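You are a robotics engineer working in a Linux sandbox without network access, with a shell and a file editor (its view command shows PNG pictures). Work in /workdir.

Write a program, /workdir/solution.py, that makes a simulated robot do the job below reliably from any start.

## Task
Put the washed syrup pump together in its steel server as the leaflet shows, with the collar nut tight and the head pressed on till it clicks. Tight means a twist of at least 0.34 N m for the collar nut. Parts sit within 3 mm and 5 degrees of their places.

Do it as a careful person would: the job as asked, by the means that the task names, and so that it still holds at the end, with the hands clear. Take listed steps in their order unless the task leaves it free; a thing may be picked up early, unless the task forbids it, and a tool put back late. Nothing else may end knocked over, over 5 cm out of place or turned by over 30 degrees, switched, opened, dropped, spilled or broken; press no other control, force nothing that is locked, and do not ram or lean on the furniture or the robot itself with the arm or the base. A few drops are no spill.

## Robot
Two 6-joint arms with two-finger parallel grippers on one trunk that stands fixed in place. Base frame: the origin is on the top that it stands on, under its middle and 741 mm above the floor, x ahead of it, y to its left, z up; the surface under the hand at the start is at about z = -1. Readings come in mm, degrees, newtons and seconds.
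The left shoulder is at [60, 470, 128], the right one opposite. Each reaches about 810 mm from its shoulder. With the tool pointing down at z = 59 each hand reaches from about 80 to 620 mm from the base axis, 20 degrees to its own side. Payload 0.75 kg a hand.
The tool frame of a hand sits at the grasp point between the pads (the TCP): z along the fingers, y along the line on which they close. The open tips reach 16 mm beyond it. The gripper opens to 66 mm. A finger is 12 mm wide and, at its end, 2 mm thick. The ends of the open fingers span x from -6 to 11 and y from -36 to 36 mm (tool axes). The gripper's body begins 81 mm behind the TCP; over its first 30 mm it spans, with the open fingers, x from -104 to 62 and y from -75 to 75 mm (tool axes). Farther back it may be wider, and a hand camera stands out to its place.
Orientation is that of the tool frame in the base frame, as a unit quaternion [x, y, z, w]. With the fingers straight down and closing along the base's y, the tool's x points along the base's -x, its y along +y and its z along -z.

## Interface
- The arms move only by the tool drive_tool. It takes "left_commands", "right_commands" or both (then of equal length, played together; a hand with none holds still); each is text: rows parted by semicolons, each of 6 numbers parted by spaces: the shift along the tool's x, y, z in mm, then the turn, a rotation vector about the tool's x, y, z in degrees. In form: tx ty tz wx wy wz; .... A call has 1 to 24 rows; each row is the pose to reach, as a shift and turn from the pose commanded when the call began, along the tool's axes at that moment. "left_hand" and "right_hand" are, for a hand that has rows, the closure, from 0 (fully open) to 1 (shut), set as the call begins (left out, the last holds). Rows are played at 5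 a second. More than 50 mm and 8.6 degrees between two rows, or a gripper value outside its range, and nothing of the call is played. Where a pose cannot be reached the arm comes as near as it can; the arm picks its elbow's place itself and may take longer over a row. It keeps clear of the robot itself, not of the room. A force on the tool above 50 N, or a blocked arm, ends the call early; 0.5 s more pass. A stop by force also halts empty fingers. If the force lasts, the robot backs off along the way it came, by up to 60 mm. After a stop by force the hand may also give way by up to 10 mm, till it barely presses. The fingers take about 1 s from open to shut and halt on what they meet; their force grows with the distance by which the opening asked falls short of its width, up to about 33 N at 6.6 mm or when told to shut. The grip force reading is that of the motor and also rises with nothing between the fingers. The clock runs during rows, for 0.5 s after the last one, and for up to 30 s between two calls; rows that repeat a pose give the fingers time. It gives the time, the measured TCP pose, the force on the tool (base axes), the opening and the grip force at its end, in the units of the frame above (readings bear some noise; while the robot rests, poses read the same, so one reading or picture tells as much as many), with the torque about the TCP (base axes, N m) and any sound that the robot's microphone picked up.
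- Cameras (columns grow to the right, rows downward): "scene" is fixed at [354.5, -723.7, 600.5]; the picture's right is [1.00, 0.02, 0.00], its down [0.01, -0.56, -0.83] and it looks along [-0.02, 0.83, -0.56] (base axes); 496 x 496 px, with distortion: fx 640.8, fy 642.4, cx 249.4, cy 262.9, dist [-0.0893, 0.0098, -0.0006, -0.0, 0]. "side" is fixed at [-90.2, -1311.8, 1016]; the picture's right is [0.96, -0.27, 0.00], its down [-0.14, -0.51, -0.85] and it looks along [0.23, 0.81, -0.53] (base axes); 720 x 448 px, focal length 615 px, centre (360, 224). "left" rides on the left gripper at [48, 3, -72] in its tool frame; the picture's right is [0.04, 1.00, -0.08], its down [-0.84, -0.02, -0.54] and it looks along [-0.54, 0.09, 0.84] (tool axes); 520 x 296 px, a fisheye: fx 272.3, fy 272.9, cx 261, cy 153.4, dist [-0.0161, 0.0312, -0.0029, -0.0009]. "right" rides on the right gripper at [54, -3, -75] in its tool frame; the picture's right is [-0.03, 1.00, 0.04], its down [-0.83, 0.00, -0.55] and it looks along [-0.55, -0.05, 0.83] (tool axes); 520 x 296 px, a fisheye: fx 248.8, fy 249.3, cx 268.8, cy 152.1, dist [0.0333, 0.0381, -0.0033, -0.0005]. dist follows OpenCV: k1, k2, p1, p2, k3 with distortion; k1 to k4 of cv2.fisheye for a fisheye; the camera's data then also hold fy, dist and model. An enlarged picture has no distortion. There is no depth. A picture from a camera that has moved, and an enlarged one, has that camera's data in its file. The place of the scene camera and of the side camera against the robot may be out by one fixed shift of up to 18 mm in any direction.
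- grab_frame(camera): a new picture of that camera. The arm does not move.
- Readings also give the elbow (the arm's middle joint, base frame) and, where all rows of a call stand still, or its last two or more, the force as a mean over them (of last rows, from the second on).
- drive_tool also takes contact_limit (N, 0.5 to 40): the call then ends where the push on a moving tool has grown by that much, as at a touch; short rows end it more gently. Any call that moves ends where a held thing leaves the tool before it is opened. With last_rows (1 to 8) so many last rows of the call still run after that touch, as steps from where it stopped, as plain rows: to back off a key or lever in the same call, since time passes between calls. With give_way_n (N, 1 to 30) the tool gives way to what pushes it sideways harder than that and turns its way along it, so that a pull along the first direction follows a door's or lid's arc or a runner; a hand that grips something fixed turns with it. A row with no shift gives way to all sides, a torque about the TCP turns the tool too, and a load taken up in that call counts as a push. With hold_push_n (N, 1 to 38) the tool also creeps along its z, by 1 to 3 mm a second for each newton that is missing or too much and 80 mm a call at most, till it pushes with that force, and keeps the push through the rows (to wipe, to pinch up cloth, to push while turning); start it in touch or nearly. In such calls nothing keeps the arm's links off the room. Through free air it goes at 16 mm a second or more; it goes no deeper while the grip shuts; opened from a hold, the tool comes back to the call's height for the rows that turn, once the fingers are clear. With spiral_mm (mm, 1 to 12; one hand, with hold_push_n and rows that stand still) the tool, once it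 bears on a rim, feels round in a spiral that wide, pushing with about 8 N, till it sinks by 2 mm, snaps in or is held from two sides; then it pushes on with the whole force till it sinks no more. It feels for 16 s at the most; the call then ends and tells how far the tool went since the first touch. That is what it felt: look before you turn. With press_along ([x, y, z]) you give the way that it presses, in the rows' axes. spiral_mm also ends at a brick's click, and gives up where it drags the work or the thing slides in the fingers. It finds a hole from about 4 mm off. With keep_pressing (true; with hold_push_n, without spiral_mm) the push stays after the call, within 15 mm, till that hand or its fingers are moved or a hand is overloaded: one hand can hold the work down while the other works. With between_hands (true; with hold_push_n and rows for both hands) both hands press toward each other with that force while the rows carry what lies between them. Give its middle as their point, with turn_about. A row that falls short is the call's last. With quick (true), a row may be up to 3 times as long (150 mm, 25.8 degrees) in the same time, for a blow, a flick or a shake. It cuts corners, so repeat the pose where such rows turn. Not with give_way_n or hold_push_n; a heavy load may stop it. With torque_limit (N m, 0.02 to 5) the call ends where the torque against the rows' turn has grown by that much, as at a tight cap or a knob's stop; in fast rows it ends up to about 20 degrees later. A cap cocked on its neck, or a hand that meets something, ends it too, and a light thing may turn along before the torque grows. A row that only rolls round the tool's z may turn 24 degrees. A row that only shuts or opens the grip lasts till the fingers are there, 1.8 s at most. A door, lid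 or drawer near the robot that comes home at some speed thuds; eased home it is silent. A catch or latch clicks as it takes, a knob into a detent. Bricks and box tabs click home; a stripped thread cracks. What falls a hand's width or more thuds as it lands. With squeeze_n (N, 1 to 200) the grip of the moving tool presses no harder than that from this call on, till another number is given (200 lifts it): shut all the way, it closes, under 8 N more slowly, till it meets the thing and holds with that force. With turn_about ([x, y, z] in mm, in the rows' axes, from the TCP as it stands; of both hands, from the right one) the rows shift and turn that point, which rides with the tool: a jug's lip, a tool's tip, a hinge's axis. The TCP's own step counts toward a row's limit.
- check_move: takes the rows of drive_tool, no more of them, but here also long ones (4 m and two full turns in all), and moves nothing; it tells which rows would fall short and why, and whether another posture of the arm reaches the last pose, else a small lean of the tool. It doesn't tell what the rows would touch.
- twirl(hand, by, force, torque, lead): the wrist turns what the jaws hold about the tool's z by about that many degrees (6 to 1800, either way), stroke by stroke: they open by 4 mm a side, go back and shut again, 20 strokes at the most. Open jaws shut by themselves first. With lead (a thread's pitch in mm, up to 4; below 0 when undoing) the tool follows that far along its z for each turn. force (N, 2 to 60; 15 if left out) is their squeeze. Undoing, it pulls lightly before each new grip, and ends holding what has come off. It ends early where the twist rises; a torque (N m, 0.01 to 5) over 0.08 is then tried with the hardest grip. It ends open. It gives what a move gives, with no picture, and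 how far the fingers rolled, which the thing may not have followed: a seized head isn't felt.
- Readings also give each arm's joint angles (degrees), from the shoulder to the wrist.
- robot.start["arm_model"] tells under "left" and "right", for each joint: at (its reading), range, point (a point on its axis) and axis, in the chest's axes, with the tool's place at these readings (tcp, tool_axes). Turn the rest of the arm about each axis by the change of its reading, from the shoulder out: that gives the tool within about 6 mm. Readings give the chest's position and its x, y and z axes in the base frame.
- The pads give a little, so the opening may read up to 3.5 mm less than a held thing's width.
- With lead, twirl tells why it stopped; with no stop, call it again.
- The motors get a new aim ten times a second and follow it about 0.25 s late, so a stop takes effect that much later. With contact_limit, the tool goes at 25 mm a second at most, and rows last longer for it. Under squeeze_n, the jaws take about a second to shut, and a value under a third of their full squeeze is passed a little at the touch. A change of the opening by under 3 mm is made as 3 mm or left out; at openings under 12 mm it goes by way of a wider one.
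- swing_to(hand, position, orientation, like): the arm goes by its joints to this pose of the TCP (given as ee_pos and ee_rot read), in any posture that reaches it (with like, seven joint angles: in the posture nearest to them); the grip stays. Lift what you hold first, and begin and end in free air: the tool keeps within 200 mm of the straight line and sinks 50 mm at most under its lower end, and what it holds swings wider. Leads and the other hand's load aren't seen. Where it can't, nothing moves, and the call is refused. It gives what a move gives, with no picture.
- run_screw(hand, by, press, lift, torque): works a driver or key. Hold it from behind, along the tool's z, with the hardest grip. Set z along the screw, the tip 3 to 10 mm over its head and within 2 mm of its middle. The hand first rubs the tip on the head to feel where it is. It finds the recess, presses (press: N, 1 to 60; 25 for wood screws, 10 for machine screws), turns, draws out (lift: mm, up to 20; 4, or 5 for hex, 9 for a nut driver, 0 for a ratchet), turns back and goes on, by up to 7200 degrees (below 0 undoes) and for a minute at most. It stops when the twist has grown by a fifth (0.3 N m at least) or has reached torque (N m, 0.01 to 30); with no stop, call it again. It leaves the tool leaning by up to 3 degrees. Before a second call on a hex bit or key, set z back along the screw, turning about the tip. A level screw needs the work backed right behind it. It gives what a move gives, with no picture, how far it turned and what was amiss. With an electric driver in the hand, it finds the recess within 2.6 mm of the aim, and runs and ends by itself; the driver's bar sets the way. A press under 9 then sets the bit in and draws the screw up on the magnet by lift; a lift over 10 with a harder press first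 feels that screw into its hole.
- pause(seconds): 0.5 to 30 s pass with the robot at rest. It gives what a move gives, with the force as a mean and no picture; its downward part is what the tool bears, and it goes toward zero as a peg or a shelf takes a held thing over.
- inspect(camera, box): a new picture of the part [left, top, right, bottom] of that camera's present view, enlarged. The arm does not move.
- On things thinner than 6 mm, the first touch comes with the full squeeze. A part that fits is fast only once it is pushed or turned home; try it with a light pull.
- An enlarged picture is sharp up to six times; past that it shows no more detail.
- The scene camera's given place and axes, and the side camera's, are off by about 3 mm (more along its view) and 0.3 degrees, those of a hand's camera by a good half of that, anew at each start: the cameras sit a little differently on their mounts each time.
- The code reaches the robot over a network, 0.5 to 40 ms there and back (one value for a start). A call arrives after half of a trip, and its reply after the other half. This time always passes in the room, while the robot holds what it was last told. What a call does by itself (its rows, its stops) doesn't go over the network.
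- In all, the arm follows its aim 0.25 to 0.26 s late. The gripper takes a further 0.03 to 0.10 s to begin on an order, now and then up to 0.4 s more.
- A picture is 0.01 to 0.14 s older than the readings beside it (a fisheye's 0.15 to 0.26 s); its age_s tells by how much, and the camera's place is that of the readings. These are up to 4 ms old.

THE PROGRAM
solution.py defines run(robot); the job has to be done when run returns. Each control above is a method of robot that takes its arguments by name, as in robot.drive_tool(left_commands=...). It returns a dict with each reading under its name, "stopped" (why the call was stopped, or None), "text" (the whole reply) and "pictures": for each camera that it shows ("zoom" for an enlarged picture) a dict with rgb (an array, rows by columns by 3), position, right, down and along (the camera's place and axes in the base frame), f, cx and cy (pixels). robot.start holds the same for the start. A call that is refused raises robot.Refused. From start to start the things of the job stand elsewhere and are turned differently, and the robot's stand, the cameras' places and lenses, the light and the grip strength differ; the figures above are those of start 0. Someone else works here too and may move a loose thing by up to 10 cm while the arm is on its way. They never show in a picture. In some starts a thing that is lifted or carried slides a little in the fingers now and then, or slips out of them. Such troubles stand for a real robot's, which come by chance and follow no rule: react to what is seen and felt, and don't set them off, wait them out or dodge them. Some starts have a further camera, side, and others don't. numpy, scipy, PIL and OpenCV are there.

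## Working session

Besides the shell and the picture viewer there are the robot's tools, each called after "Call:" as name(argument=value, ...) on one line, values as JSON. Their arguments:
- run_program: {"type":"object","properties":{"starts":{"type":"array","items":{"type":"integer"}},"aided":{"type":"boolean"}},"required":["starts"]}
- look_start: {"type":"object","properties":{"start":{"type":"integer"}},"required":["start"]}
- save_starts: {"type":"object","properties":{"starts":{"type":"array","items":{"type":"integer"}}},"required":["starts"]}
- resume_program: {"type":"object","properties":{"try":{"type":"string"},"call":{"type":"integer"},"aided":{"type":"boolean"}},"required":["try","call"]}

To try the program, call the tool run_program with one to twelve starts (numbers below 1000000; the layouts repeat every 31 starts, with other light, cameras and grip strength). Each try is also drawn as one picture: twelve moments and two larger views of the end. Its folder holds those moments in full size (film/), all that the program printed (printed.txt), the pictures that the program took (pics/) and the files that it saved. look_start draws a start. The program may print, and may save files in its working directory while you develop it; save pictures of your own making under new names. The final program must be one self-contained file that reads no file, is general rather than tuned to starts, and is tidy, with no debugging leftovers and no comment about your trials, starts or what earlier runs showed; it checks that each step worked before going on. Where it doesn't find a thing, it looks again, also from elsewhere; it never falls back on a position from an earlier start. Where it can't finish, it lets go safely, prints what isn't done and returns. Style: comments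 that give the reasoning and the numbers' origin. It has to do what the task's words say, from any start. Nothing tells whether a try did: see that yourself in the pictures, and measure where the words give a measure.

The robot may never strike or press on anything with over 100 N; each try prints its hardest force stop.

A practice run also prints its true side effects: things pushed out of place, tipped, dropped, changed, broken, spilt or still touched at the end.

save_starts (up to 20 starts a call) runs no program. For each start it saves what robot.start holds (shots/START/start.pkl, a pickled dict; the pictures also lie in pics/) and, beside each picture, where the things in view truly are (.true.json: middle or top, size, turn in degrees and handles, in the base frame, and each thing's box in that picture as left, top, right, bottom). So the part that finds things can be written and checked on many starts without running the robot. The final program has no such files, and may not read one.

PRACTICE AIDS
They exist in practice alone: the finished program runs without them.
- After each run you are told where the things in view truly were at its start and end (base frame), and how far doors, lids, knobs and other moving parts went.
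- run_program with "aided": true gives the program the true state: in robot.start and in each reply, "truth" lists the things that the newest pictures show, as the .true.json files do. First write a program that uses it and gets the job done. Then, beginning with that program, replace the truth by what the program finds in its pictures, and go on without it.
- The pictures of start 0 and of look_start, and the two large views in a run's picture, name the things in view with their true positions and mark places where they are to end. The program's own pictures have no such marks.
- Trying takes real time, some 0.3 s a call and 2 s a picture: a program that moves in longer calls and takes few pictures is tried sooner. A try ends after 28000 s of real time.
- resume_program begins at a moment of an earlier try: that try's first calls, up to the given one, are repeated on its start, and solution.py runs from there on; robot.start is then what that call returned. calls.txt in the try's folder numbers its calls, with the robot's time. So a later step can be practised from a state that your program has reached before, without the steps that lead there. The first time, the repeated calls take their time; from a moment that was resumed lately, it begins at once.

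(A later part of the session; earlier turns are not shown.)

```bash
cd /workdir && cat src/p5_plan.py
```

```text
# ---------------------------------------------------------------------------------------------
# Planning: what is in the way, how to take a part, and how to get there
# ---------------------------------------------------------------------------------------------

def block_points(low, high, spacing=14):
    """Points on the faces of a box."""
    axes = [np.linspace(a, b, int((b - a) / spacing) + 2) for a, b in zip(low, high)]
    grid = np.array(list(itertools.product(*axes)))
    return grid[np.any((grid == low) | (grid == high), axis=1)]


BODY_POINTS = np.vstack([block_points(*block) for block in GRIPPER_BLOCKS])


def finger_points(opening):
    points = []
    for side in (1, -1):
        for low, high in itertools.pairwise(finger_corners(opening, side)):
            cuts = np.linspace(low, high, int((low[0, 2] - high[0, 2]) / 7) + 2)
            points += [*cuts, *(cuts + np.roll(cuts, 1, axis=1)) / 2]
    return np.vstack(points)


class Unsurveyed:
    """Until the table has been seen, low things may stand anywhere and leaflets along its far side."""

    @staticmethod
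    def distance(points):
        x, _, z = points.T
        return np.minimum(z - 110, np.maximum(440 - x, z - 285))


class Post:
    """An upright cylinder in the way."""

    def __init__(self, x, y, radius, top):
        self.middle, self.radius, self.top = np.array([x, y]), radius, top

    def distance(self, points):
        return np.maximum(norm(points[:, :2] - self.middle, axis=1) - self.radius, points[:, 2] - self.top)


class Grasp:
    """How a part is taken: across this width, with its axis at this height lying this far
    beyond the TCP, best at this lean of the tool, and with this squeeze."""

    def __init__(self, width, height, depth, lean, force):
        self.width, self.height, self.depth, self.lean, self.force = width, height, depth, lean, force


GRASPS = {
    "server": Grasp(13.6, 84.0, 6.0, 10, 200),   # by a wall
    "lid": Grasp(43.4, 21.0, 9.0, 10, 200), "cylinder": Grasp(43.0, 95.5, 10.0, 15, 25),
    "ball": Grasp(12.7, 6.35, 12.0, 0, 15), "spring": Grasp(24.0, 35.0, 8.0, 15, 12),
    "plunger": Grasp(17.8, 91.0, 6.0, 15, 200), "nut": Grasp(54.6, 13.0, 9.0, 0, 200),
    "ring": Grasp(29.2, 7.0, 11.5, 5, 15), "head": Grasp(45.0, 21.5, 10.0, 10, 200),
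}


class Seat:
    """Where a part goes. Its own height `lip` passes the top of the part `mouth`, lined up to
    within `slack`. It is let go with its foot at the height `release` on its parent, or where it
    meets the force, and comes to rest at the height `rest`."""

    def __init__(self, mouth, lip, parent, release, rest, force=10, slack=0.5):
        self.mouth, self.lip, self.parent = mouth, lip, parent
        self.release, self.rest, self.force, self.slack = release, rest, force, slack


SEATS = {
    "lid": Seat("server", 0, "server", 86.0, 90.7),
    "cylinder": Seat("lid", 0, "lid", -58.5, -62.2),
    "inlet ball": Seat("cylinder", 0, "cylinder", 101.0, 5.7, slack=1.5),
    "spring": Seat("cylinder", 0, "cylinder", 76.0, 12.0, slack=0.9),
    "plunger": Seat("cylinder", 0, "cylinder", 51.0, 54.4),
    "nut": Seat("plunger", 18, "lid", 27.0, 25.5),
    "ring": Seat("plunger", 0, "nut", 27.0, 22.4),
    "outlet ball": Seat("plunger", 0, "plunger", 104.0, 87.6, slack=0.9),
    "head": Seat("plunger", 0, "plunger", 83.0, 88.0, force=12),
}
STICKING = ("plunger", "head")


def grasp_of(name):
    return GRASPS[name.split()[-1]]


class Planner:
    """Checks poses against the reach of the arms and against all that stands on the table."""

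    LEANS = (0, 5, 10, 15, 20, 26, 32, 38)
    BACK_OFF = 45.0   # along the fingers: there the camera has the part in full view, and near

    def __init__(self, scene):
        self.scene = scene
        # The camera mast at the origin and the feet of the arms.
        self.fixtures = [Post(0, 0, 50, 1000), *(Post(*SHOULDER[hand][:2], 75, 100) for hand in HANDS)]
        self.clutter = Unsurveyed
        self.failed = []   # grips that went wrong: (name, hand, yaw)

    def distance(self, points, but=()):
        """From each point to the nearest thing, the table and things in the hands aside."""
        gap = np.full(len(points), 60.0)
        low, high = points.min(axis=0) - 60, points.max(axis=0) + 60
        for name, parent in self.scene.parent.items():
            if name not in but and parent not in HANDS:
                pose, shape = self.scene.pose(name), shape_of(name)
                if np.all(pose[:3, 3] > low - 105) and np.all(pose[:3, 3] < high + 105):
                    gap = np.minimum(gap, shape.distance(apply(inverse(pose), points) / self.scene.scale))
        for thing in (*self.fixtures, self.clutter):
            gap = np.minimum(gap, thing.distance(points))
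        return gap

    def room(self, hand, pose, opening, touching=(), load=None, doubt=6):
        """The least gap around gripper, forearm and load; the named parts do not count.

        What is far from the fingertips is known less well and counts as nearer by the doubt.
        """
        elbow, wrist, _ = arm_points(hand, joints_for(hand, pose))
        near = finger_points(opening) if load is None else np.vstack([finger_points(opening), load])
        body = apply(pose, BODY_POINTS)
        return min(self.distance(apply(pose, near), touching).min(),
                   self.distance(body, touching).min() - doubt, body[:, 2].min() - self.scene.table - 6,
                   self.distance(np.linspace(wrist, elbow, 8)).min() - 32 - doubt)

    def strain(self, hand, poses, holding=None):
        """How awkward the poses are for the arm: 0 is easy, and beyond its range infinite."""
        q = np.array([self.scene.joints_at(hand, pose) for pose in poses])
        spare = np.minimum(q - JOINT_LOW, JOINT_HIGH - q).min()
        load = max(shoulder_load(joints, weight_of(holding)) for joints in q)
        if spare < 0 or load > 10.8:
            return np.inf
        return max(0, 1 - spare / 15) ** 2 + (abs(q[:, 3]).max() / 70) ** 2 + max(0, load - 9.3) ** 2

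    def tool_at(self, name, place, yaw, lean):
        """The tool's pose when it holds the part upright with its foot at the place."""
        grasp, axes = grasp_of(name), pointing_down(yaw, lean)
        return frame(axes, place + grasp.height * self.scene.scale * UP - axes @ (PAD_X, 0, grasp.depth))

    def opening_for(self, name):
        return min(FULL_OPENING, grasp_of(name).width + 18)

    def pick_cost(self, hand, name, place, yaw, lean, doubt=6):
        pose = self.tool_at(name, place, yaw, lean)
        back = shifted(pose, -self.BACK_OFF * pose[:3, 2])
        poses = [pose, nudged(pose, step_between(pose, back) / 2), back, shifted(pose, 40 * UP)]
        cost = self.strain(hand, poses, name)
        if cost < np.inf:
            room = min(self.room(hand, p, self.opening_for(name), (name,), doubt=doubt) for p in poses)
            cost += np.inf if room < 2 else 6 / (room - 1)
        return cost

    def entry_place(self, name, above=0.0):
        """Where a part's foot is when it is about to enter."""
        seat = SEATS[name]
        return self.scene.points(seat.mouth, shape_of(seat.mouth).height * UP) + (above - seat.lip) * UP

    def release_place(self, name):
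        return self.scene.points(SEATS[name].parent, SEATS[name].release * UP)

    def head_place(self):
        """Where the head's foot is in the finished pump, with the plunger upright."""
        rise = sum(SEATS[name].rest for name in ("cylinder", "plunger", "head"))
        return self.scene.pose("lid")[:3, 3] + self.scene.scale * rise * UP

    def place_cost(self, hand, name, yaw, lean):
        places = self.entry_place(name, 14 + SEATS[name].lip), self.release_place(name)
        poses = [self.tool_at(name, place, yaw, lean) for place in places]
        cost = self.strain(hand, poses, name)
        if cost < np.inf:
            room = min(self.room(hand, pose, self.opening_for(name), PARTS) for pose in poses)
            cost += np.inf if room < 5 else 6 / (room - 1)
        return cost

    def yaws(self, hand, place, step=15):
        return heading(place - SHOULDER[hand]) + np.arange(-120, 121, step)

    def grips(self, name, tight=True):
        """All ways to take a part where it stands: (cost, hand, yaw, lean), the best first.

        In a tight corner the search gets finer and gives up the gripper's safety margin.
        """
        pose, ways = self.scene.pose(name), []
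        for step, leans, doubt in ((15, self.LEANS, 6), (4, range(-10, 45, 2), -2)):
            for hand in HANDS:
                for yaw, lean in itertools.product(self.yaws(hand, pose[:3, 3], step), leans):
                    # The head's spout has to pass between the fingers.
                    if name != "head" or abs(wrap(heading(pose[:, 0]) - yaw, 180)) < 32:
                        cost = (self.pick_cost(hand, name, pose[:3, 3], yaw, lean, doubt)
                                + ((lean - grasp_of(name).lean) / 22) ** 2
                                + (wrap(yaw - heading(pose[:3, 3] - SHOULDER[hand])) / 150) ** 2
                                + sum(2 for *who, was in self.failed if who == [name, hand] and abs(yaw - was) < 20))
                        if cost < np.inf:
                            ways.append((cost, hand, yaw, lean))
            if ways or not tight:
                break
        return sorted(ways)

    def grip_cost(self, name):
        """How hard it is to take a part with all margins kept; 10 if that cannot be done."""
        ways = self.grips(name, tight=False) if name in self.scene.parent else []
        return min([10] + [way[0] for way in ways])

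    def blocker(self, name):
        """Another loose part without which this one could be taken, or None."""
        before = self.scene.snapshot()
        for other in PARTS[1:]:
            if other != name and self.scene.parent.get(other) == "table":
                self.scene.forget(other)
                freed = self.grip_cost(name) < 10
                self.scene.revert(before)
                if freed:
                    return other
        return None

    def rehearse(self, names, shift):
        """How hard each of these parts will be to take at its turn, with the server shifted so."""
        scene, before, costs = self.scene, self.scene.snapshot(), []
        scene.nominal["server"] = shifted(scene.nominal["server"], shift)
        for name, seat in SEATS.items():
            if name in names:
                costs.append(self.grip_cost(name))
            scene.put(name, seat.parent, frame(position=seat.rest * UP), [0] * 6)
        scene.revert(before)
        return np.array(costs)

    def wall_grip(self, shift):
        """The best way to drag the empty server: cost, hand, yaw, lean and the middle of the wall to hold.

        The leading wall is best, since the server then trails straight behind it.
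        """
        pose, ways = self.scene.pose("server"), []
        for hand, side, flip, lean in itertools.product(HANDS, range(0, 360, 90), (90, -90), self.LEANS):
            middle, yaw = rot_z(side) @ (53.8, 0, 0), heading(pose[:, 0]) + side + flip
            place = self.scene.points("server", middle)
            cost = sum(self.pick_cost(hand, "server", place + way, yaw, lean) for way in (0, shift))
            ways.append((cost + (lean / 25) ** 2 - 0.5 * unit(place - pose[:3, 3]) @ unit(shift), hand, yaw, lean, middle))
        return min(ways, key=lambda way: way[0])

    def server_shift(self):
        """How to shift the empty server if it shuts a part in, or None."""
        scene, place = self.scene, self.scene.pose("server")[:3, 3]
        near = [name for name in scene.parent if norm(scene.pose(name)[:3, 3] - place) < 260]
        now = self.rehearse(near, 0)
        if now.max(initial=0) < 10 or np.all(self.rehearse(near, 1000 * UP)[now == 10] == 10):
            return None
        skin = np.vstack([scene.points("server", SHAPES["server"].skin) + z * UP for z in (5, 20)])
        least, shifts = min(12, self.distance(skin, ["server"]).min() - 1), [(now.sum(), None)]
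        for shift in np.vstack([circle(radius, 0, 12) for radius in (30, 60, 90)]):
            if all(self.distance(skin + share * shift, ["server"]).min() > least for share in np.linspace(0.1, 1, 10)):
                # From 520 mm on, the nearer hand has to lean to reach the pump.
                far = max(0, min(norm((place + shift - SHOULDER[hand])[:2]) for hand in HANDS) - 520)
                cost = self.wall_grip(shift)[0] / 4 + (far / 50) ** 2 + norm(shift) / 150
                if cost < 10:
                    shifts.append((cost + self.rehearse(near, shift).sum(), shift))
        return min(shifts, key=lambda pair: pair[0])[1]

    def place_yaw(self, hand, name, lean, twist):
        """The best yaw of the tool at the seat, with its cost. Twist is the part's yaw less the
        tool's: lid and spout have to lie square to the server."""
        server = self.scene.pose("server")
        outward = heading(server[:3, 3] - SHOULDER[hand])
        if name in ("lid", "head"):
            yaws = outward + wrap(heading(server[:, 0]) - twist - outward + np.arange(0, 360, 90))
        else:
            yaws = self.yaws(hand, server[:3, 3])
        return min((self.place_cost(hand, name, yaw, lean) + ((yaw - outward) / 100) ** 2, yaw) for yaw in yaws)

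    def direct(self, name):
        """The best way for one hand to take a part and seat it, or None."""
        best, known = (np.inf, None), {}
        for cost, hand, yaw, lean in self.grips(name):
            if cost > best[0]:
                break
            twist = heading(self.scene.pose(name)[:, 0]) - yaw if name in ("lid", "head") else 0
            if (hand, lean, twist) not in known:
                known[hand, lean, twist] = self.place_yaw(hand, name, lean, twist)[0]
            best = min(best, (cost + known[hand, lean, twist], (hand, yaw, lean)), key=lambda pair: pair[0])
        return best[1]

    def free_spots(self, name):
        """Places on the table with room for a part, those handiest for both arms first. With each
        come the points round it where something stands."""
        grid, shape = table_grid((40, -520), (660, 520), 4, self.scene.table), shape_of(name)
        gaps = np.min([self.distance(grid.reshape(-1, 3) + height * UP, (name,)) for height in (5, 20)], axis=0)
        free = gaps.reshape(grid.shape[:2]) > 3
        room = 4 * cv2.distanceTransform(np.uint8(free), cv2.DIST_L2, 5)
        spots, spare = grid[::4, ::4].reshape(-1, 3), room[::4, ::4].ravel() - shape.girth
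        farthest = np.max([norm((spots - SHOULDER[hand])[:, :2], axis=1) for hand in HANDS], axis=0)
        cost = np.maximum(farthest, 520) / 40 + 40 / np.maximum(spare, 1) + np.maximum(200 - spots[:, 0], 0) / 60
        usable = (spare > 7) & (spots[:, 0] > 125)
        for spot in spots[usable][np.argsort(cost[usable])]:
            yield spot, grid[~free][norm(grid[~free] - spot, axis=1) < shape.radius + 20] - spot

    def spot_for(self, hand, name, lean, twist):
        """A free spot where this grip can put a part, to be seated from there; with the tool's yaw."""
        def cost(spot, around, yaw):
            gap = shape_of(name).distance(around @ rot_z(yaw + twist) + 10 * UP).min(initial=20)
            return np.inf if gap < 7 else self.pick_cost(hand, name, spot, yaw, lean) + 10 / gap

        before = self.scene.snapshot()
        try:
            for spot, around in itertools.islice(self.free_spots(name), 70):
                least, yaw = min((cost(spot, around, yaw), yaw) for yaw in self.yaws(hand, spot)[3:-3])
                self.scene.put(name, "table", frame(rot_z(yaw + twist), (*spot[:2], 0)), [0] * 6)
                if least < np.inf and self.direct(name):
                    return spot, yaw
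        finally:
            self.scene.revert(before)
        return None

    def relay(self, name):
        """The best way to take a part that has to go by a free spot, or None."""
        tried = set()
        for _, hand, yaw, lean in self.grips(name):
            if (hand, lean) not in tried:
                tried.add((hand, lean))
                if self.spot_for(hand, name, lean, heading(self.scene.pose(name)[:, 0]) - yaw):
                    return hand, yaw, lean
        return None

    def viewpoint(self, hand, point, overhead):
        """A pose from which the hand's camera sees a point, aslant or from straight above; or None."""
        poses = []
        distances, leans = ((120, 150), (-12, -20)) if overhead else ((170, 200), (0, 12))
        for distance, lean, swing in itertools.product(distances, leans, range(-165, 166, 15)):
            axes = pointing_down(heading(point - SHOULDER[hand]) + swing, lean)
            eye = frame(axes) @ self.scene.mount[hand]
            pose = frame(axes, point + distance * (UP if overhead else -eye[:3, 2]) - eye[:3, 3])
            cost = self.strain(hand, [pose]) + abs(swing) / 150 + distance / 100
            if cost < np.inf and self.room(hand, pose, FULL_OPENING) > 12:
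                poses.append((cost, pose))
        return min(poses, key=lambda pair: pair[0], default=(0, None))[1]

    def stroke(self, hand):
        """The least lean that lets the hand swing well round the nut, and the yaws from and to."""
        place, strokes = self.scene.pose("nut")[:3, 3], []
        for lean in self.LEANS:
            def free(yaw):
                pose = self.tool_at("nut", place, yaw, lean)
                return self.strain(hand, [pose]) < 1.5 and self.room(hand, pose, FULL_OPENING, PARTS) > 8

            for is_free, yaws in itertools.groupby(self.yaws(hand, place), free):
                yaws = list(yaws)
                half = min(90, (yaws[-1] - yaws[0]) / 2)
                if is_free and half >= 15:
                    strokes.append((lean + 600 / half, lean, np.mean(yaws) + half, np.mean(yaws) - half))
        if not strokes:
            raise Trouble("no room to turn the nut")
        return min(strokes)[1:]

    def load_points(self, hand):
        name = self.scene.held_by(hand)
        return None if name is None else apply(self.scene.relative(name), self.scene.scale * shape_of(name).skin)

    def within_reach(self, hand, pose):
        """The pose, drawn in toward the shoulder or pushed out as far as its reach demands."""
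        outward = unit((pose[:3, 3] - SHOULDER[hand]) * (1, 1, 0))
        for shift in (0, *itertools.chain(*((-d, d) for d in range(10, 250, 10)))):
            if in_range(self.scene.joints_at(hand, shifted(pose, shift * outward))):
                return shifted(pose, shift * outward)
        return None

    def carry_cost(self, hand, pose):
        room = self.room(hand, pose, self.scene.opening[hand], load=self.load_points(hand))
        return min(self.strain(hand, [pose], self.scene.held_by(hand)), 10) + 30 / max(room, 1)

    def route(self, hand, goal):
        """Poses up, round the shoulder and down to the goal, no higher than needed."""
        start, load = self.scene.tool(hand), self.load_points(hand)
        opening = self.scene.opening[hand]
        wanted = min(22, *(self.room(hand, pose, opening, load=load) - 2 for pose in (start, goal)))
        best = (-np.inf, None)
        for height in np.arange(min(start[2, 3], goal[2, 3]), 430, 25):
            tops = [self.within_reach(hand, shifted(pose, max(0, height - pose[2, 3]) * UP)) for pose in (start, goal)]
            if tops[0] is None or tops[1] is None:
                continue
            across = [self.within_reach(hand, pose) for pose in arc(hand, *tops)]
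            if any(pose is None for pose in across):
                continue
            legs = [between(start, tops[0], 30, 7), across, between(tops[1], goal, 30, 7)]
            gaps = [min(self.room(hand, pose, opening, load=load) for pose in leg) for leg in legs]
            # The arm trails its rows and cuts corners, so the way across needs more room.
            lowest = min(apply(pose, finger_points(opening) if load is None else load)[:, 2].min() for pose in across)
            spare = min(gaps[0] - wanted, gaps[2] - wanted, gaps[1] - 22, lowest - self.scene.table - 35)
            best = max(best, (spare, legs), key=lambda pair: pair[0])
            if spare >= 0:
                break
        if best[0] < -14:
            raise Trouble(f"no clear way for the {hand} hand")
        return best[1]


def arc(hand, start, end):
    """Poses between two others, swinging round the shoulder as the arm itself does."""
    foot = frame(position=SHOULDER[hand])
    angles = [heading(pose[:3, 3] - SHOULDER[hand]) for pose in (start, end)]
    first, last = (inverse(foot @ frame(rot_z(a))) @ pose for a, pose in zip(angles, (start, end)))
    spins = [heading(-pose[:3, 0]) for pose in (first, last)]
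    first, last = (frame(rot_z(-spin) @ pose[:3, :3], pose[:3, 3]) for spin, pose in zip(spins, (first, last)))
    step, swing, spin = step_between(first, last), angles[1] - angles[0], spins[1] - spins[0]
    length = norm(step[:3]) + np.radians(abs(swing)) * max(first[0, 3], last[0, 3])
    count = int(max(length / 38, (abs(swing + spin) + norm(step[3:])) / 7)) + 1
    return [foot @ frame(rot_z(angles[0] + share * swing))
            @ nudged(nudged(first, share * step), np.r_[0, 0, 0, 0, 0, spins[0] + share * spin])
            for share in np.arange(1, count + 1) / count]
```

```bash
cd /workdir && cat src/p4_arms.py src/p6_find.py
```

```text
# ---------------------------------------------------------------------------------------------
# Driving the soft arms
# ---------------------------------------------------------------------------------------------

def between(start, end, shift, angle):
    """Even poses on the straight way from start (left out) to end, with steps no larger than these."""
    step = step_between(start, end)
    count = max(1, int(np.ceil(max(norm(step[:3]) / shift, norm(step[3:]) / angle))))
    return [nudged(start, step * k / count) for k in range(1, count + 1)]


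class Arm:
    """One arm. Its joints stick, so each is commanded ahead of its goal by what it takes to slide."""

    # From commanded less read angles: half the width of each joint's dead band, and the scatter
    # of where it comes to rest after sliding on, or back.
    BAND = np.array([0.08, 0.75, 0.3, 0.12, 0.2, 0.18])
    SCATTER_ON = np.array([0.08, 0.12, 0.14, 0.14, 0.15, 0.18])
    SCATTER_BACK = np.array([0.11, 0.28, 0.2, 0.17, 0.2, 0.24])

    def __init__(self, robot, scene, hand):
        self.robot, self.scene, self.hand = robot, scene, hand
        self.bias, self.way = np.zeros((2, 6)), np.zeros(6)
        self.reply, self.heard = robot.start, []
        self.command = forward(hand, self.q + self.lead(self.q, self.way))

    @property
    def q(self):
        return self.scene.q[self.hand]

    @property
    def pose(self):
        return self.scene.tool(self.hand)

    @property
    def opening(self):
        return self.scene.opening[self.hand]

    @property
    def yaw(self):
        return heading(self.pose[:, 1]) - 90

    @property
    def push(self):
        """The downward push of the tool. Friction adds about 3 N to it on the way down."""
        return self.reply[self.hand + "_force"][2]

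    def lead(self, q, way):
        """Command less reading of joints that slide that way. Shoulder and elbow also sag."""
        load = np.sin(np.radians(q[1] + UPPER_ARM_SKEW))
        return (self.bias[0] + np.array([0, -0.75 - load, -0.4, 0, 0, 0])
                + way * (self.bias[1] + self.BAND + np.array([0, 0.4 * load, 0, 0, 0, 0])))

    def note(self, reply):
        self.reply = reply
        self.heard.append(str(reply.get("heard")))
        for hand in HANDS:
            self.scene.opening[hand] = reply[hand + "_opening"]
            self.scene.moved(hand, joints_for(hand, read_pose(reply, hand)))

    def play(self, commands, **options):
        """Drive through these commanded poses. Tells why it was stopped, if it was."""
        commands = [row for pair in itertools.pairwise([self.command, *commands]) for row in between(*pair, 48, 8.2)]
        for first in range(0, len(commands), 24):   # a call takes 24 rows, each up to 50 mm and 8.6 degrees
            back = inverse(self.command)
            rows = [np.r_[(back @ pose)[:3, 3], turn_of(back @ pose)] for pose in commands[first:first + 24]]
            text = "; ".join(" ".join(f"{value:.3f}" for value in row) for row in rows)
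            self.note(self.robot.drive_tool(**{self.hand + "_commands": text}, **options))
            self.command = commands[first + len(rows) - 1]
            if self.reply["stopped"]:
                # The reading then counts as the command, and the robot keeps up the sag's lead itself.
                self.command = forward(self.hand, self.q)
                self.bias[0] -= self.lead(self.q, 0)
                break
        return self.reply["stopped"]

    def paced(self, path):
        """More rows where the shoulder lifts a long lever. If it lagged behind the elbow, the tool would dive."""
        weight = weight_of(self.scene.held_by(self.hand))
        for last, q in itertools.pairwise([self.q, *path]):
            most = max(0.8, 2 * (10.4 - shoulder_load(last, weight)))
            yield from np.linspace(last, q, int(max(0, last[1] - q[1]) / most) + 2)[1:]

    def follow(self, path, free=True, rest=3, **options):
        """Go through these joint readings, one a row. In free air, learn the friction from it.

        Some rows of rest follow, since the arm trails by 0.25 s and a picture is as old again.
        """
        way, lead = self.way, joints_for(self.hand, self.command) - self.q
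        commands, last, driven = [], self.q, np.zeros(6, bool)
        for q in self.paced(path):
            slides = abs(q - last) > 0.02
            way = np.where(slides, np.sign(q - last), way)
            lead = np.where(slides, self.lead(q, way), lead)
            last, driven = np.where(slides, q, last), driven | slides
            commands.append(forward(self.hand, last + lead))
        stopped = self.play(commands + commands[-1:] * rest, **options)
        # In free air, friction makes the readings show up to 15 N and 0.3 N m.
        felt = max(norm(self.reply[self.hand + "_force"]) / 15, norm(self.reply[self.hand + "_moment"]) / 0.35)
        if free and (stopped or felt > 1.5):
            raise Bump(f"the {self.hand} hand met something")
        if free and felt < 1:
            miss = driven * np.clip(last - self.q, -1.5, 1.5)
            widen = 0.15 * miss * way * (way * self.way < 0)
            self.bias = self.bias + [0.55 * miss - widen * way, widen]
        self.way = way
        return stopped

    def glide(self, goal, step=35, **options):
        """Move the tool straight to a true pose."""
        return self.follow([self.scene.joints_at(self.hand, pose) for pose in between(self.pose, goal, step, 7)],
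                           **options)

    def grip(self, opening, force=200):
        """Open or shut the fingers. They take a second, and up to 0.5 s to begin."""
        closure = float(np.clip(1 - opening / FULL_OPENING, 0, 1))
        self.play([self.command] * 5, squeeze_n=force, **{self.hand + "_hand": closure})

    def press(self, goal, force, until=lambda: False):
        """Feel down to the goal in small steps. Tells whether that force stopped it on the way."""
        whole, firm = step_between(goal, self.pose), 0
        for _ in range(70):
            lack, left = force - self.push, self.pose[2, 3] - goal[2, 3]
            firm = firm + 1 if lack < 0 else 0
            if firm == 2 or left < 0.7 or until():
                break
            # The soft arm veers and tips under load, so half of that is taken back each time.
            # It also yields to side forces, or it would wind up against a bore that guides it.
            step = 0.5 * step_between(self.pose, nudged(goal, whole * min(1, left / whole[2])))
            step[:2] += 0.1 * np.array(self.reply[self.hand + "_force"][:2])
            step[2] = -np.clip(min(lack / 2, left), 1, 5 if left > 20 else 3.5)
            if self.play([nudged(self.command, step)] * 2):
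                raise Trouble(self.reply["stopped"])
        return firm == 2

    def relax(self):
        """Stay in place, without pressing."""
        self.play([forward(self.hand, self.q + self.lead(self.q, 0))] * 2)
        self.way = np.zeros(6)

    def best_step(self, goal, point, slack):
        """Joint readings that bring a point of the tool nearest to where it is at the goal.

        Slack holds the errors in shift and turn that weigh the same. A joint that moves adds its
        scatter and one that rests adds none, so only those move that are worth it.
        """
        at = frame(position=point)
        now = self.pose @ at
        error = step_between(now, goal @ at) / slack
        rates = np.array([step_between(now, self.scene.tool(self.hand, self.q + 0.01 * one) @ at)
                          for one in np.eye(6)]).T / 0.01 / np.c_[slack]
        steps = []
        for moving in list(itertools.product((False, True), repeat=6))[1:]:
            step = np.linalg.lstsq(rates * moving, error, rcond=None)[0] * moving
            scatter = moving * np.where(step * self.way < 0, self.SCATTER_BACK, self.SCATTER_ON)
            steps.append((norm(rates @ step - error) ** 2 + 0.5 * norm(rates * scatter) ** 2, step))
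        return self.q + min(steps, key=lambda pair: pair[0])[1]

    def miss(self, goal, point):
        at = frame(position=point)
        return step_between(goal @ at, self.pose @ at)

    def settle(self, goal, point, slack, tries=8):
        """Inch to the goal until the point is within the slack. Tells whether it got there."""
        for _ in range(tries):
            if norm(self.miss(goal, point) / slack) < 1:
                return True
            self.follow([self.best_step(goal, point, slack)])
        return norm(self.miss(goal, point) / slack) < 1


# ---------------------------------------------------------------------------------------------
# Looking: finding the parts, and what else stands on the table
# ---------------------------------------------------------------------------------------------

# Each shape's colour, and points of it that show that colour however it is turned.
LOOKS = {
    "server": ("dark", circle(30, 97, 8)), "closed": ("plain", circle(45, 100, 12)),
    "lid": ("plain", circle(45, 10, 12)), "cylinder": ("plain", np.linspace(10 * UP, 95 * UP, 8)),
    "ball": ("busy", circle(3, 6.35, 6)), "spring": ("busy", np.vstack([circle(8, 12, 5), circle(8, 32, 5)])),
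    "plunger": ("plain", np.linspace(5 * UP, 95 * UP, 8)), "nut": ("dark", circle(19, 22, 8)),
    "ring": ("red", circle(11, 12, 8)), "head": ("orange", circle(14, 28, 8)),
}
# Plain parts come first: they correct the camera's place, and their pixels need no other explanation.
PLAIN_PARTS = ("server", "head", "ring", "nut", "lid", "cylinder", "plunger")
FAINT_PARTS = ("spring", "inlet ball", "outlet ball")


class View:
    """A whole picture of a camera, with its pixels sorted by colour.

    Colours count against the green table's own, which takes out the camera's cast.
    """

    def __init__(self, scene, picture, table_tone=None):
        self.scene, self.picture = scene, picture
        blurred = cv2.GaussianBlur(picture.rgb.astype(np.float32), (0, 0), 1.0)
        red, green, blue = np.log(blurred + 4).transpose(2, 0, 1)
        tones = np.dstack([red - green, blue - green, green])
        self.table_tone = self.commonest_green(tones) if table_tone is None else table_tone
        redder, bluer, lighter = (tones - self.table_tone).transpose(2, 0, 1)
        # Grey and white things are about 0.12 redder than the table. Mirrors show by contrast alone.
        contrast = cv2.morphologyEx(green, cv2.MORPH_GRADIENT, np.ones((3, 3)))
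        self.table = ((abs(redder) < 0.055) & (abs(bluer) < 0.08) & (lighter > -0.7) & (contrast < 0.09)
                      & (blurred.min(axis=2) < 240))
        plain = ~self.table & (abs(redder - 0.1) < 0.22) & (abs(bluer - 0.05) < 0.3)
        self.colours = {"plain": plain, "dark": plain & (lighter < -0.2), "pale": plain & (lighter > -0.3),
                        "busy": plain & (contrast > 0.06), "red": (redder > 0.35) & (bluer > -0.3),
                        "orange": (redder > 0.18) & (bluer < -0.1)}

    def commonest_green(self, tones):
        points = table_grid((100, -400), (450, 400), 8, self.scene.table).reshape(-1, 3)
        pixels = self.pixels(points[~self.scene.hidden(self.picture, points)])
        tones = self.picture.lookup(tones, pixels[self.picture.holds(pixels)])
        return np.median(tones[tones[:, 0] <= np.percentile(tones[:, 0], 60)], axis=0)

    def pixels(self, points):
        return self.picture.project(apply(inverse(self.scene.eye(self.picture)), points))

    def shows(self, mask, points):
        pixels = self.pixels(points)
        return self.picture.holds(pixels, 1) & self.picture.lookup(mask, pixels)

    def likely_spots(self, name, kind):
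        """Spots on the table where the colours suit a part, and how well."""
        scene, shape, (colour, body) = self.scene, SHAPES[kind], LOOKS[kind]
        mask, body = self.colours[colour], scene.scale * body
        spots = table_grid((50, -640), (700, 640), np.clip(shape.radius / 8, 1.5, 4), scene.table).reshape(-1, 3)
        spots = spots[self.shows(mask, spots + body[0]) | self.shows(mask, spots + body[len(body) // 2])]
        inside = self.shows(mask, spots[:, None] + body).mean(axis=1)
        # A real part has table round its foot; one printed on a leaflet has not.
        around = self.shows(self.table, spots[:, None] + circle(shape.girth + 8, 0, 16)).mean(axis=1)
        keep = (inside > 0.6) & (around > 0.15)
        keep[keep] = ~scene.hidden(self.picture, spots[keep] + body.mean(axis=0), scene.stack(name))
        for other, parent in scene.parent.items():
            if parent == "table" and other != name:
                keep &= norm(spots - scene.pose(other)[:3, 3], axis=1) > 0.9 * (shape.girth + shape_of(other).girth)
        return spots[keep], (inside + around)[keep] / 2

    def outline_scores(self, shape, spots, yaw):
        """For a part at each of some nearby spots, how much of its outline lies on edges."""
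        eye, axes, middle = self.scene.eye(self.picture), rot_z(yaw), spots.mean(axis=0)
        points, tangents, _ = shape.edges((eye[:3, 3] - middle) @ axes / self.scene.scale)
        every = slice(None, None, len(points) // 60 + 1)
        points, tangents = self.scene.scale * points[every] @ axes.T, tangents[every] @ axes.T
        normals = self.picture.normals(apply(inverse(eye), middle + points), tangents @ eye[:3, :3])
        pixels = self.picture.project(apply(inverse(eye), spots[:, None] + points))
        return (self.picture.holds(pixels)
                * np.exp(-0.5 * (self.picture.edge_distance(pixels, normals) / 1.5) ** 2)).mean(axis=1)

    def sightings(self, name):
        """Where a part seems to stand: (score, pose), the likeliest first."""
        kind = "closed" if len(self.scene.stack(name)) > 1 else name.split()[-1]
        shape, (spots, merit), found = SHAPES[kind], self.likely_spots(name, kind), []
        yaws = np.arange(0, shape.period, 5) if shape.period and name in PLAIN_PARTS else [0]
        tiles = np.floor(spots[:, :2] / 60) @ (1, 100)   # within a tile the same edges show
        for tile, yaw in itertools.product(np.unique(tiles), yaws):
            near = spots[tiles == tile]
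            scores = 0.4 * merit[tiles == tile] + 0.6 * self.outline_scores(shape, near, yaw)
            found += [(scores[k], yaw, *near[k]) for k in np.argsort(-scores)[:40] if scores[k] > 0.55]
        best = []
        for score, yaw, *place in sorted(found, reverse=True):
            if len(best) < 4 and all(norm(pose[:3, 3] - place) > 2 * shape.girth for _, pose in best):
                best.append((score, frame(rot_z(yaw), place)))
        return best


def widened(cells, steps):
    """A mask grown by that many cells, or shrunk if they are below zero."""
    if steps < 0:
        return ~widened(~cells, -steps)
    return cv2.distanceTransform(np.uint8(~cells), cv2.DIST_L2, 5) <= steps


class Relief:
    """The height of all that stands on the table besides the pump's parts."""

    CELL, LOW, HIGH = 5.0, (0, -760), (860, 760)
    SMALL, TALL = 110, 295   # no other thing, and no leaflet, is higher
    SLANT = 17.0             # a leaflet's face leans back by this much

    def __init__(self, scene, views):
        self.grid = grid = table_grid(self.LOW, self.HIGH, self.CELL, scene.table)
        bare = np.any([view.shows(view.table, grid) for view in views], axis=0)
        covered, pale = np.zeros_like(bare), np.zeros(bare.shape)
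        for view in views:
            explained = widened(scene.hidden(view.picture, grid.reshape(-1, 3)).reshape(bare.shape), 2.5)
            covered |= view.shows(~view.table, grid) & ~explained & ~bare
            # Glare makes a coloured thing pale in a view or two, so pale takes 2 in 5 views.
            pale += ~explained * (0.6 * view.shows(view.colours["pale"], grid) - 0.4 * view.shows(~view.colours["pale"], grid))
        covered &= widened(widened(covered, -1), 1.5)   # specks are deep shadow
        # A thing is no higher than the lowest line of sight that passes over it to the table.
        levels = np.arange(self.CELL, self.SMALL + 1, self.CELL)
        clear = np.any([view.shows(view.table, grid[covered][:, None] + levels[:, None] * UP) for view in views], axis=0)
        clear[:, -1] = True
        self.heights = np.zeros(bare.shape)
        self.heights[covered] = levels[clear.argmax(axis=1)]
        # Only a leaflet covers a pale patch 150 mm wide. Its corners lie 21 cells from that core.
        core = widened(widened(widened((pale > 0) & ~bare, 4), -4) & ~bare, -15) & (grid[..., 0] > 350)
        self.raise_leaflets(widened(core, 24) & widened(widened(~bare, -1.5), 2.5) & ~bare, bare)
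        self.clear(scene)

    def raise_leaflets(self, cells, bare):
        """They stand upright all round, but slant back from a straight side of over 300 mm."""
        points, border = self.grid[cells], self.grid[cells & np.roll(bare, 1, axis=0)]
        heights = np.full(len(points), float(self.TALL))
        for _ in range(3):
            sides = []
            for yaw in np.arange(-70, 70, 0.5):
                depths = border @ rot_z(yaw)[:, 0]
                on_line = abs(depths[:, None] - depths) < self.CELL
                sides += [(row.sum(), yaw, row) for row in on_line[np.argsort(on_line.sum(axis=1))[-1:]]]
            if not sides:
                break
            _, yaw, on_line = max(sides, key=lambda side: side[0])
            side, local = border[on_line] @ rot_z(yaw), points @ rot_z(yaw)
            border = border[~on_line]
            if len(np.unique(side[:, 1] // 10)) > 30:
                depths = local[:, 0] - side[:, 0].mean() + self.CELL
                behind = (depths > -self.CELL) & (abs(local[:, 1, None] - side[:, 1]).min(axis=1) < 30)
                heights[behind] = np.clip(depths[behind] / np.tan(np.radians(self.SLANT)), 10, heights[behind])
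        self.heights[cells] = heights

    def clear(self, scene):
        """Leave out the parts that are known by now, and work out the distances."""
        for name, parent in scene.parent.items():
            if parent == "table":
                local = apply(inverse(scene.pose(name)), self.grid.reshape(-1, 3)) / scene.scale
                gaps = np.min([shape_of(name).distance(local + z * UP) for z in (8, 20)], axis=0)
                self.heights[gaps.reshape(self.heights.shape) < 9] = 0
        solid = self.heights[..., None] > np.arange(0, self.TALL + 70, self.CELL)
        self.field = self.CELL * np.where(solid, 0.5 - distance_transform_edt(solid),
                                          distance_transform_edt(~solid) - 0.5).astype(np.float32)

    def distance(self, points):
        return map_coordinates(self.field, ((points - self.grid[0, 0]) / self.CELL).T, order=1, mode="nearest")


class Eyes:
    """Takes the pictures and feeds them to the filter."""

    def __init__(self, robot, scene):
        self.robot, self.scene, self.table_tones = robot, scene, {}
        self.lenses = {camera: Picture(camera, data) for camera, data in robot.start["pictures"].items()}
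        for hand in HANDS:
            scene.see(self.lenses[hand], hand)   # the fingers tell how the camera sits on its bracket

    def view(self, camera):
        data = self.robot.grab_frame(camera=camera)["pictures"][camera]
        view = View(self.scene, Picture(camera, data, self.scene.q.get(camera)), self.table_tones.get(camera))
        self.table_tones[camera] = view.table_tone
        return view

    def zoom(self, camera, points, margin=8):
        """An enlarged picture that holds these points, or None if the camera does not see them."""
        lens = self.lenses[camera]
        pixels = lens.project(apply(inverse(self.scene.eye(lens)), points))
        pixels = pixels[lens.holds(pixels, -25)]
        if not len(pixels):
            return None
        middle = (pixels.min(axis=0) + pixels.max(axis=0)) / 2
        half = max(np.ptp(pixels, axis=0).max() / 2 + margin, lens.size[0] / 12)   # sharp up to six times
        low, high = np.maximum(middle - half, 0), np.minimum(middle + half, lens.size)
        reply = self.robot.inspect(camera=camera, box=[int(v) for v in (*low, *high)])
        return Picture(camera, reply["pictures"]["zoom"])

    def skin(self, *names):
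        return np.vstack([self.scene.points(name, shape_of(name).skin) for name in names])

    def top_seen(self, hand, pose, name):
        """How many edge samples of a part's top the hand's camera would see from a pose."""
        scene, lens, now = self.scene, self.lenses[hand], self.scene.q[hand]
        scene.q[hand] = scene.joints_at(hand, pose)
        points = apply(scene.eye(lens), scene.samples(lens, name, scene.state)[1])
        scene.q[hand] = now
        return np.sum(points[:, 2] > self.skin(name)[:, 2].max() - 5)

    def doubt_grip(self, name, times=1.0):
        """A held part may slide between the pads and turn about their axis."""
        middle = grasp_of(name).height * self.scene.scale * UP
        self.scene.loosen(name, times * np.array([1.0, 0.1, 1.0, 0.7, 2.0, 1.0]), middle)

    def insist(self, picture, name):
        """Fit a part. If it is not quite where expected, allow for a knock or a slide."""
        scene, before = self.scene, self.scene.snapshot()
        fit = scene.see(picture, name)
        if fit.sure or fit.samples < 50:
            return fit
        first = scene.snapshot()
        scene.revert(before)
        if scene.parent[name] in HANDS:
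            self.doubt_grip(name, 4)
        elif scene.parent[name] == "table":
            scene.loosen(name, [6, 6, 0, 0, 0, 10 if name in PLAIN_PARTS else 90])
        else:
            scene.loosen(name, [1, 1, 5, 2, 2, 5])
            scene.shaken(4)
        second = scene.see(picture, name)
        if second.sure:
            return second
        scene.revert(first)
        return fit

    def see_all(self, picture, named=()):
        """Fit the named parts and the plain ones that show as well, those with most edges first."""
        scene = self.scene
        counts = {name: len(scene.samples(picture, name, scene.state)[1])
                  for name in scene.parent if name in PLAIN_PARTS or name in named}
        return {name: self.insist(picture, name) if name in named else scene.see(picture, name)
                for name in sorted(counts, key=lambda name: (name in FAINT_PARTS, -counts[name]))
                if counts[name] >= 40 or name in named}

    def look(self, camera, *names, points=None, margin=10):
        """Fit parts in an enlarged picture of them, or of these points."""
        picture = self.zoom(camera, self.skin(*names) if points is None else points, margin)
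        return dict.fromkeys(names, Fit()) if picture is None else self.see_all(picture, names)

    def server_stays(self, fits):
        """Whether these fits leave the server where the map has it. All the parts in it have a say."""
        fits = [fits[name] for name in self.scene.stack("server") if name in fits and name in PLAIN_PARTS]
        samples = sum(fit.samples for fit in fits)
        return samples < 60 or sum(fit.share * fit.samples for fit in fits) > 0.42 * samples

    def stands_in(self, picture, name):
        """Whether a part surely shows. Of the server, the parts in it count too."""
        scene = self.scene
        if name in PLAIN_PARTS:
            return any(scene.see(picture, part).sure for part in scene.stack(name) if part in PLAIN_PARTS)
        # A bolt's head looks like a ball, but has no table close round it.
        view = View(scene, picture, self.table_tones[picture.camera])
        return (scene.see(picture, name).sure
                and view.shows(view.table, scene.points(name, circle(shape_of(name).girth + 4, 6))).mean() > 0.2)

    def confirm(self, view, name, pose, anew):
        """Check a sighting in an enlarged picture, and keep it if it holds."""
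        scene, picture, before = self.scene, view.picture, self.scene.snapshot()
        pixel = view.pixels(pose[:3, 3] + scene.scale * shape_of(name).height / 2 * UP)
        twins = [other for other in FAINT_PARTS if other != name and shape_of(other) is shape_of(name)]
        if any(scene.parent.get(twin) == "table" and scene.sighted(picture, twin, pixel).surprise < 3 for twin in twins):
            return False
        if anew:
            yaw = heading(pose[:, 0])
            if name == "server" and name in scene.parent:   # keep its sides as they were counted
                yaw = heading(scene.pose(name)[:, 0]) + wrap(yaw - heading(scene.pose(name)[:, 0]), 90)
            scene.put(name, "table", frame(rot_z(yaw), (*pose[:2, 3], 0)), [150, 150, 0, 0, 0, 5 if name in PLAIN_PARTS else 90])
        guess = scene.sighted(picture, name, pixel)
        if guess.surprise < 4:
            scene.state, scene.spread = guess.state, guess.spread
            enlarged = self.zoom(picture.camera, self.skin(name))
            if enlarged is not None and self.stands_in(enlarged, name):
                return True
        scene.revert(before)
        return False

    def search(self, view, missing):
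        """Look for the missing parts, and strike those found off the list. The others correct the map."""
        scene = self.scene
        for name in (*PLAIN_PARTS, *FAINT_PARTS):
            if name in missing:
                if any(self.confirm(view, name, pose, True) for _, pose in view.sightings(name)):
                    missing.remove(name)
            elif name in PLAIN_PARTS and scene.parent.get(name) == "table":
                if not view.picture.holds(scene.middle_in(view.picture, name)[0]):
                    continue
                if scene.doubt_in(view.picture, name) < 4:
                    scene.see(view.picture, name)
                else:
                    any(self.confirm(view, name, pose, False) for _, pose in view.sightings(name))
```

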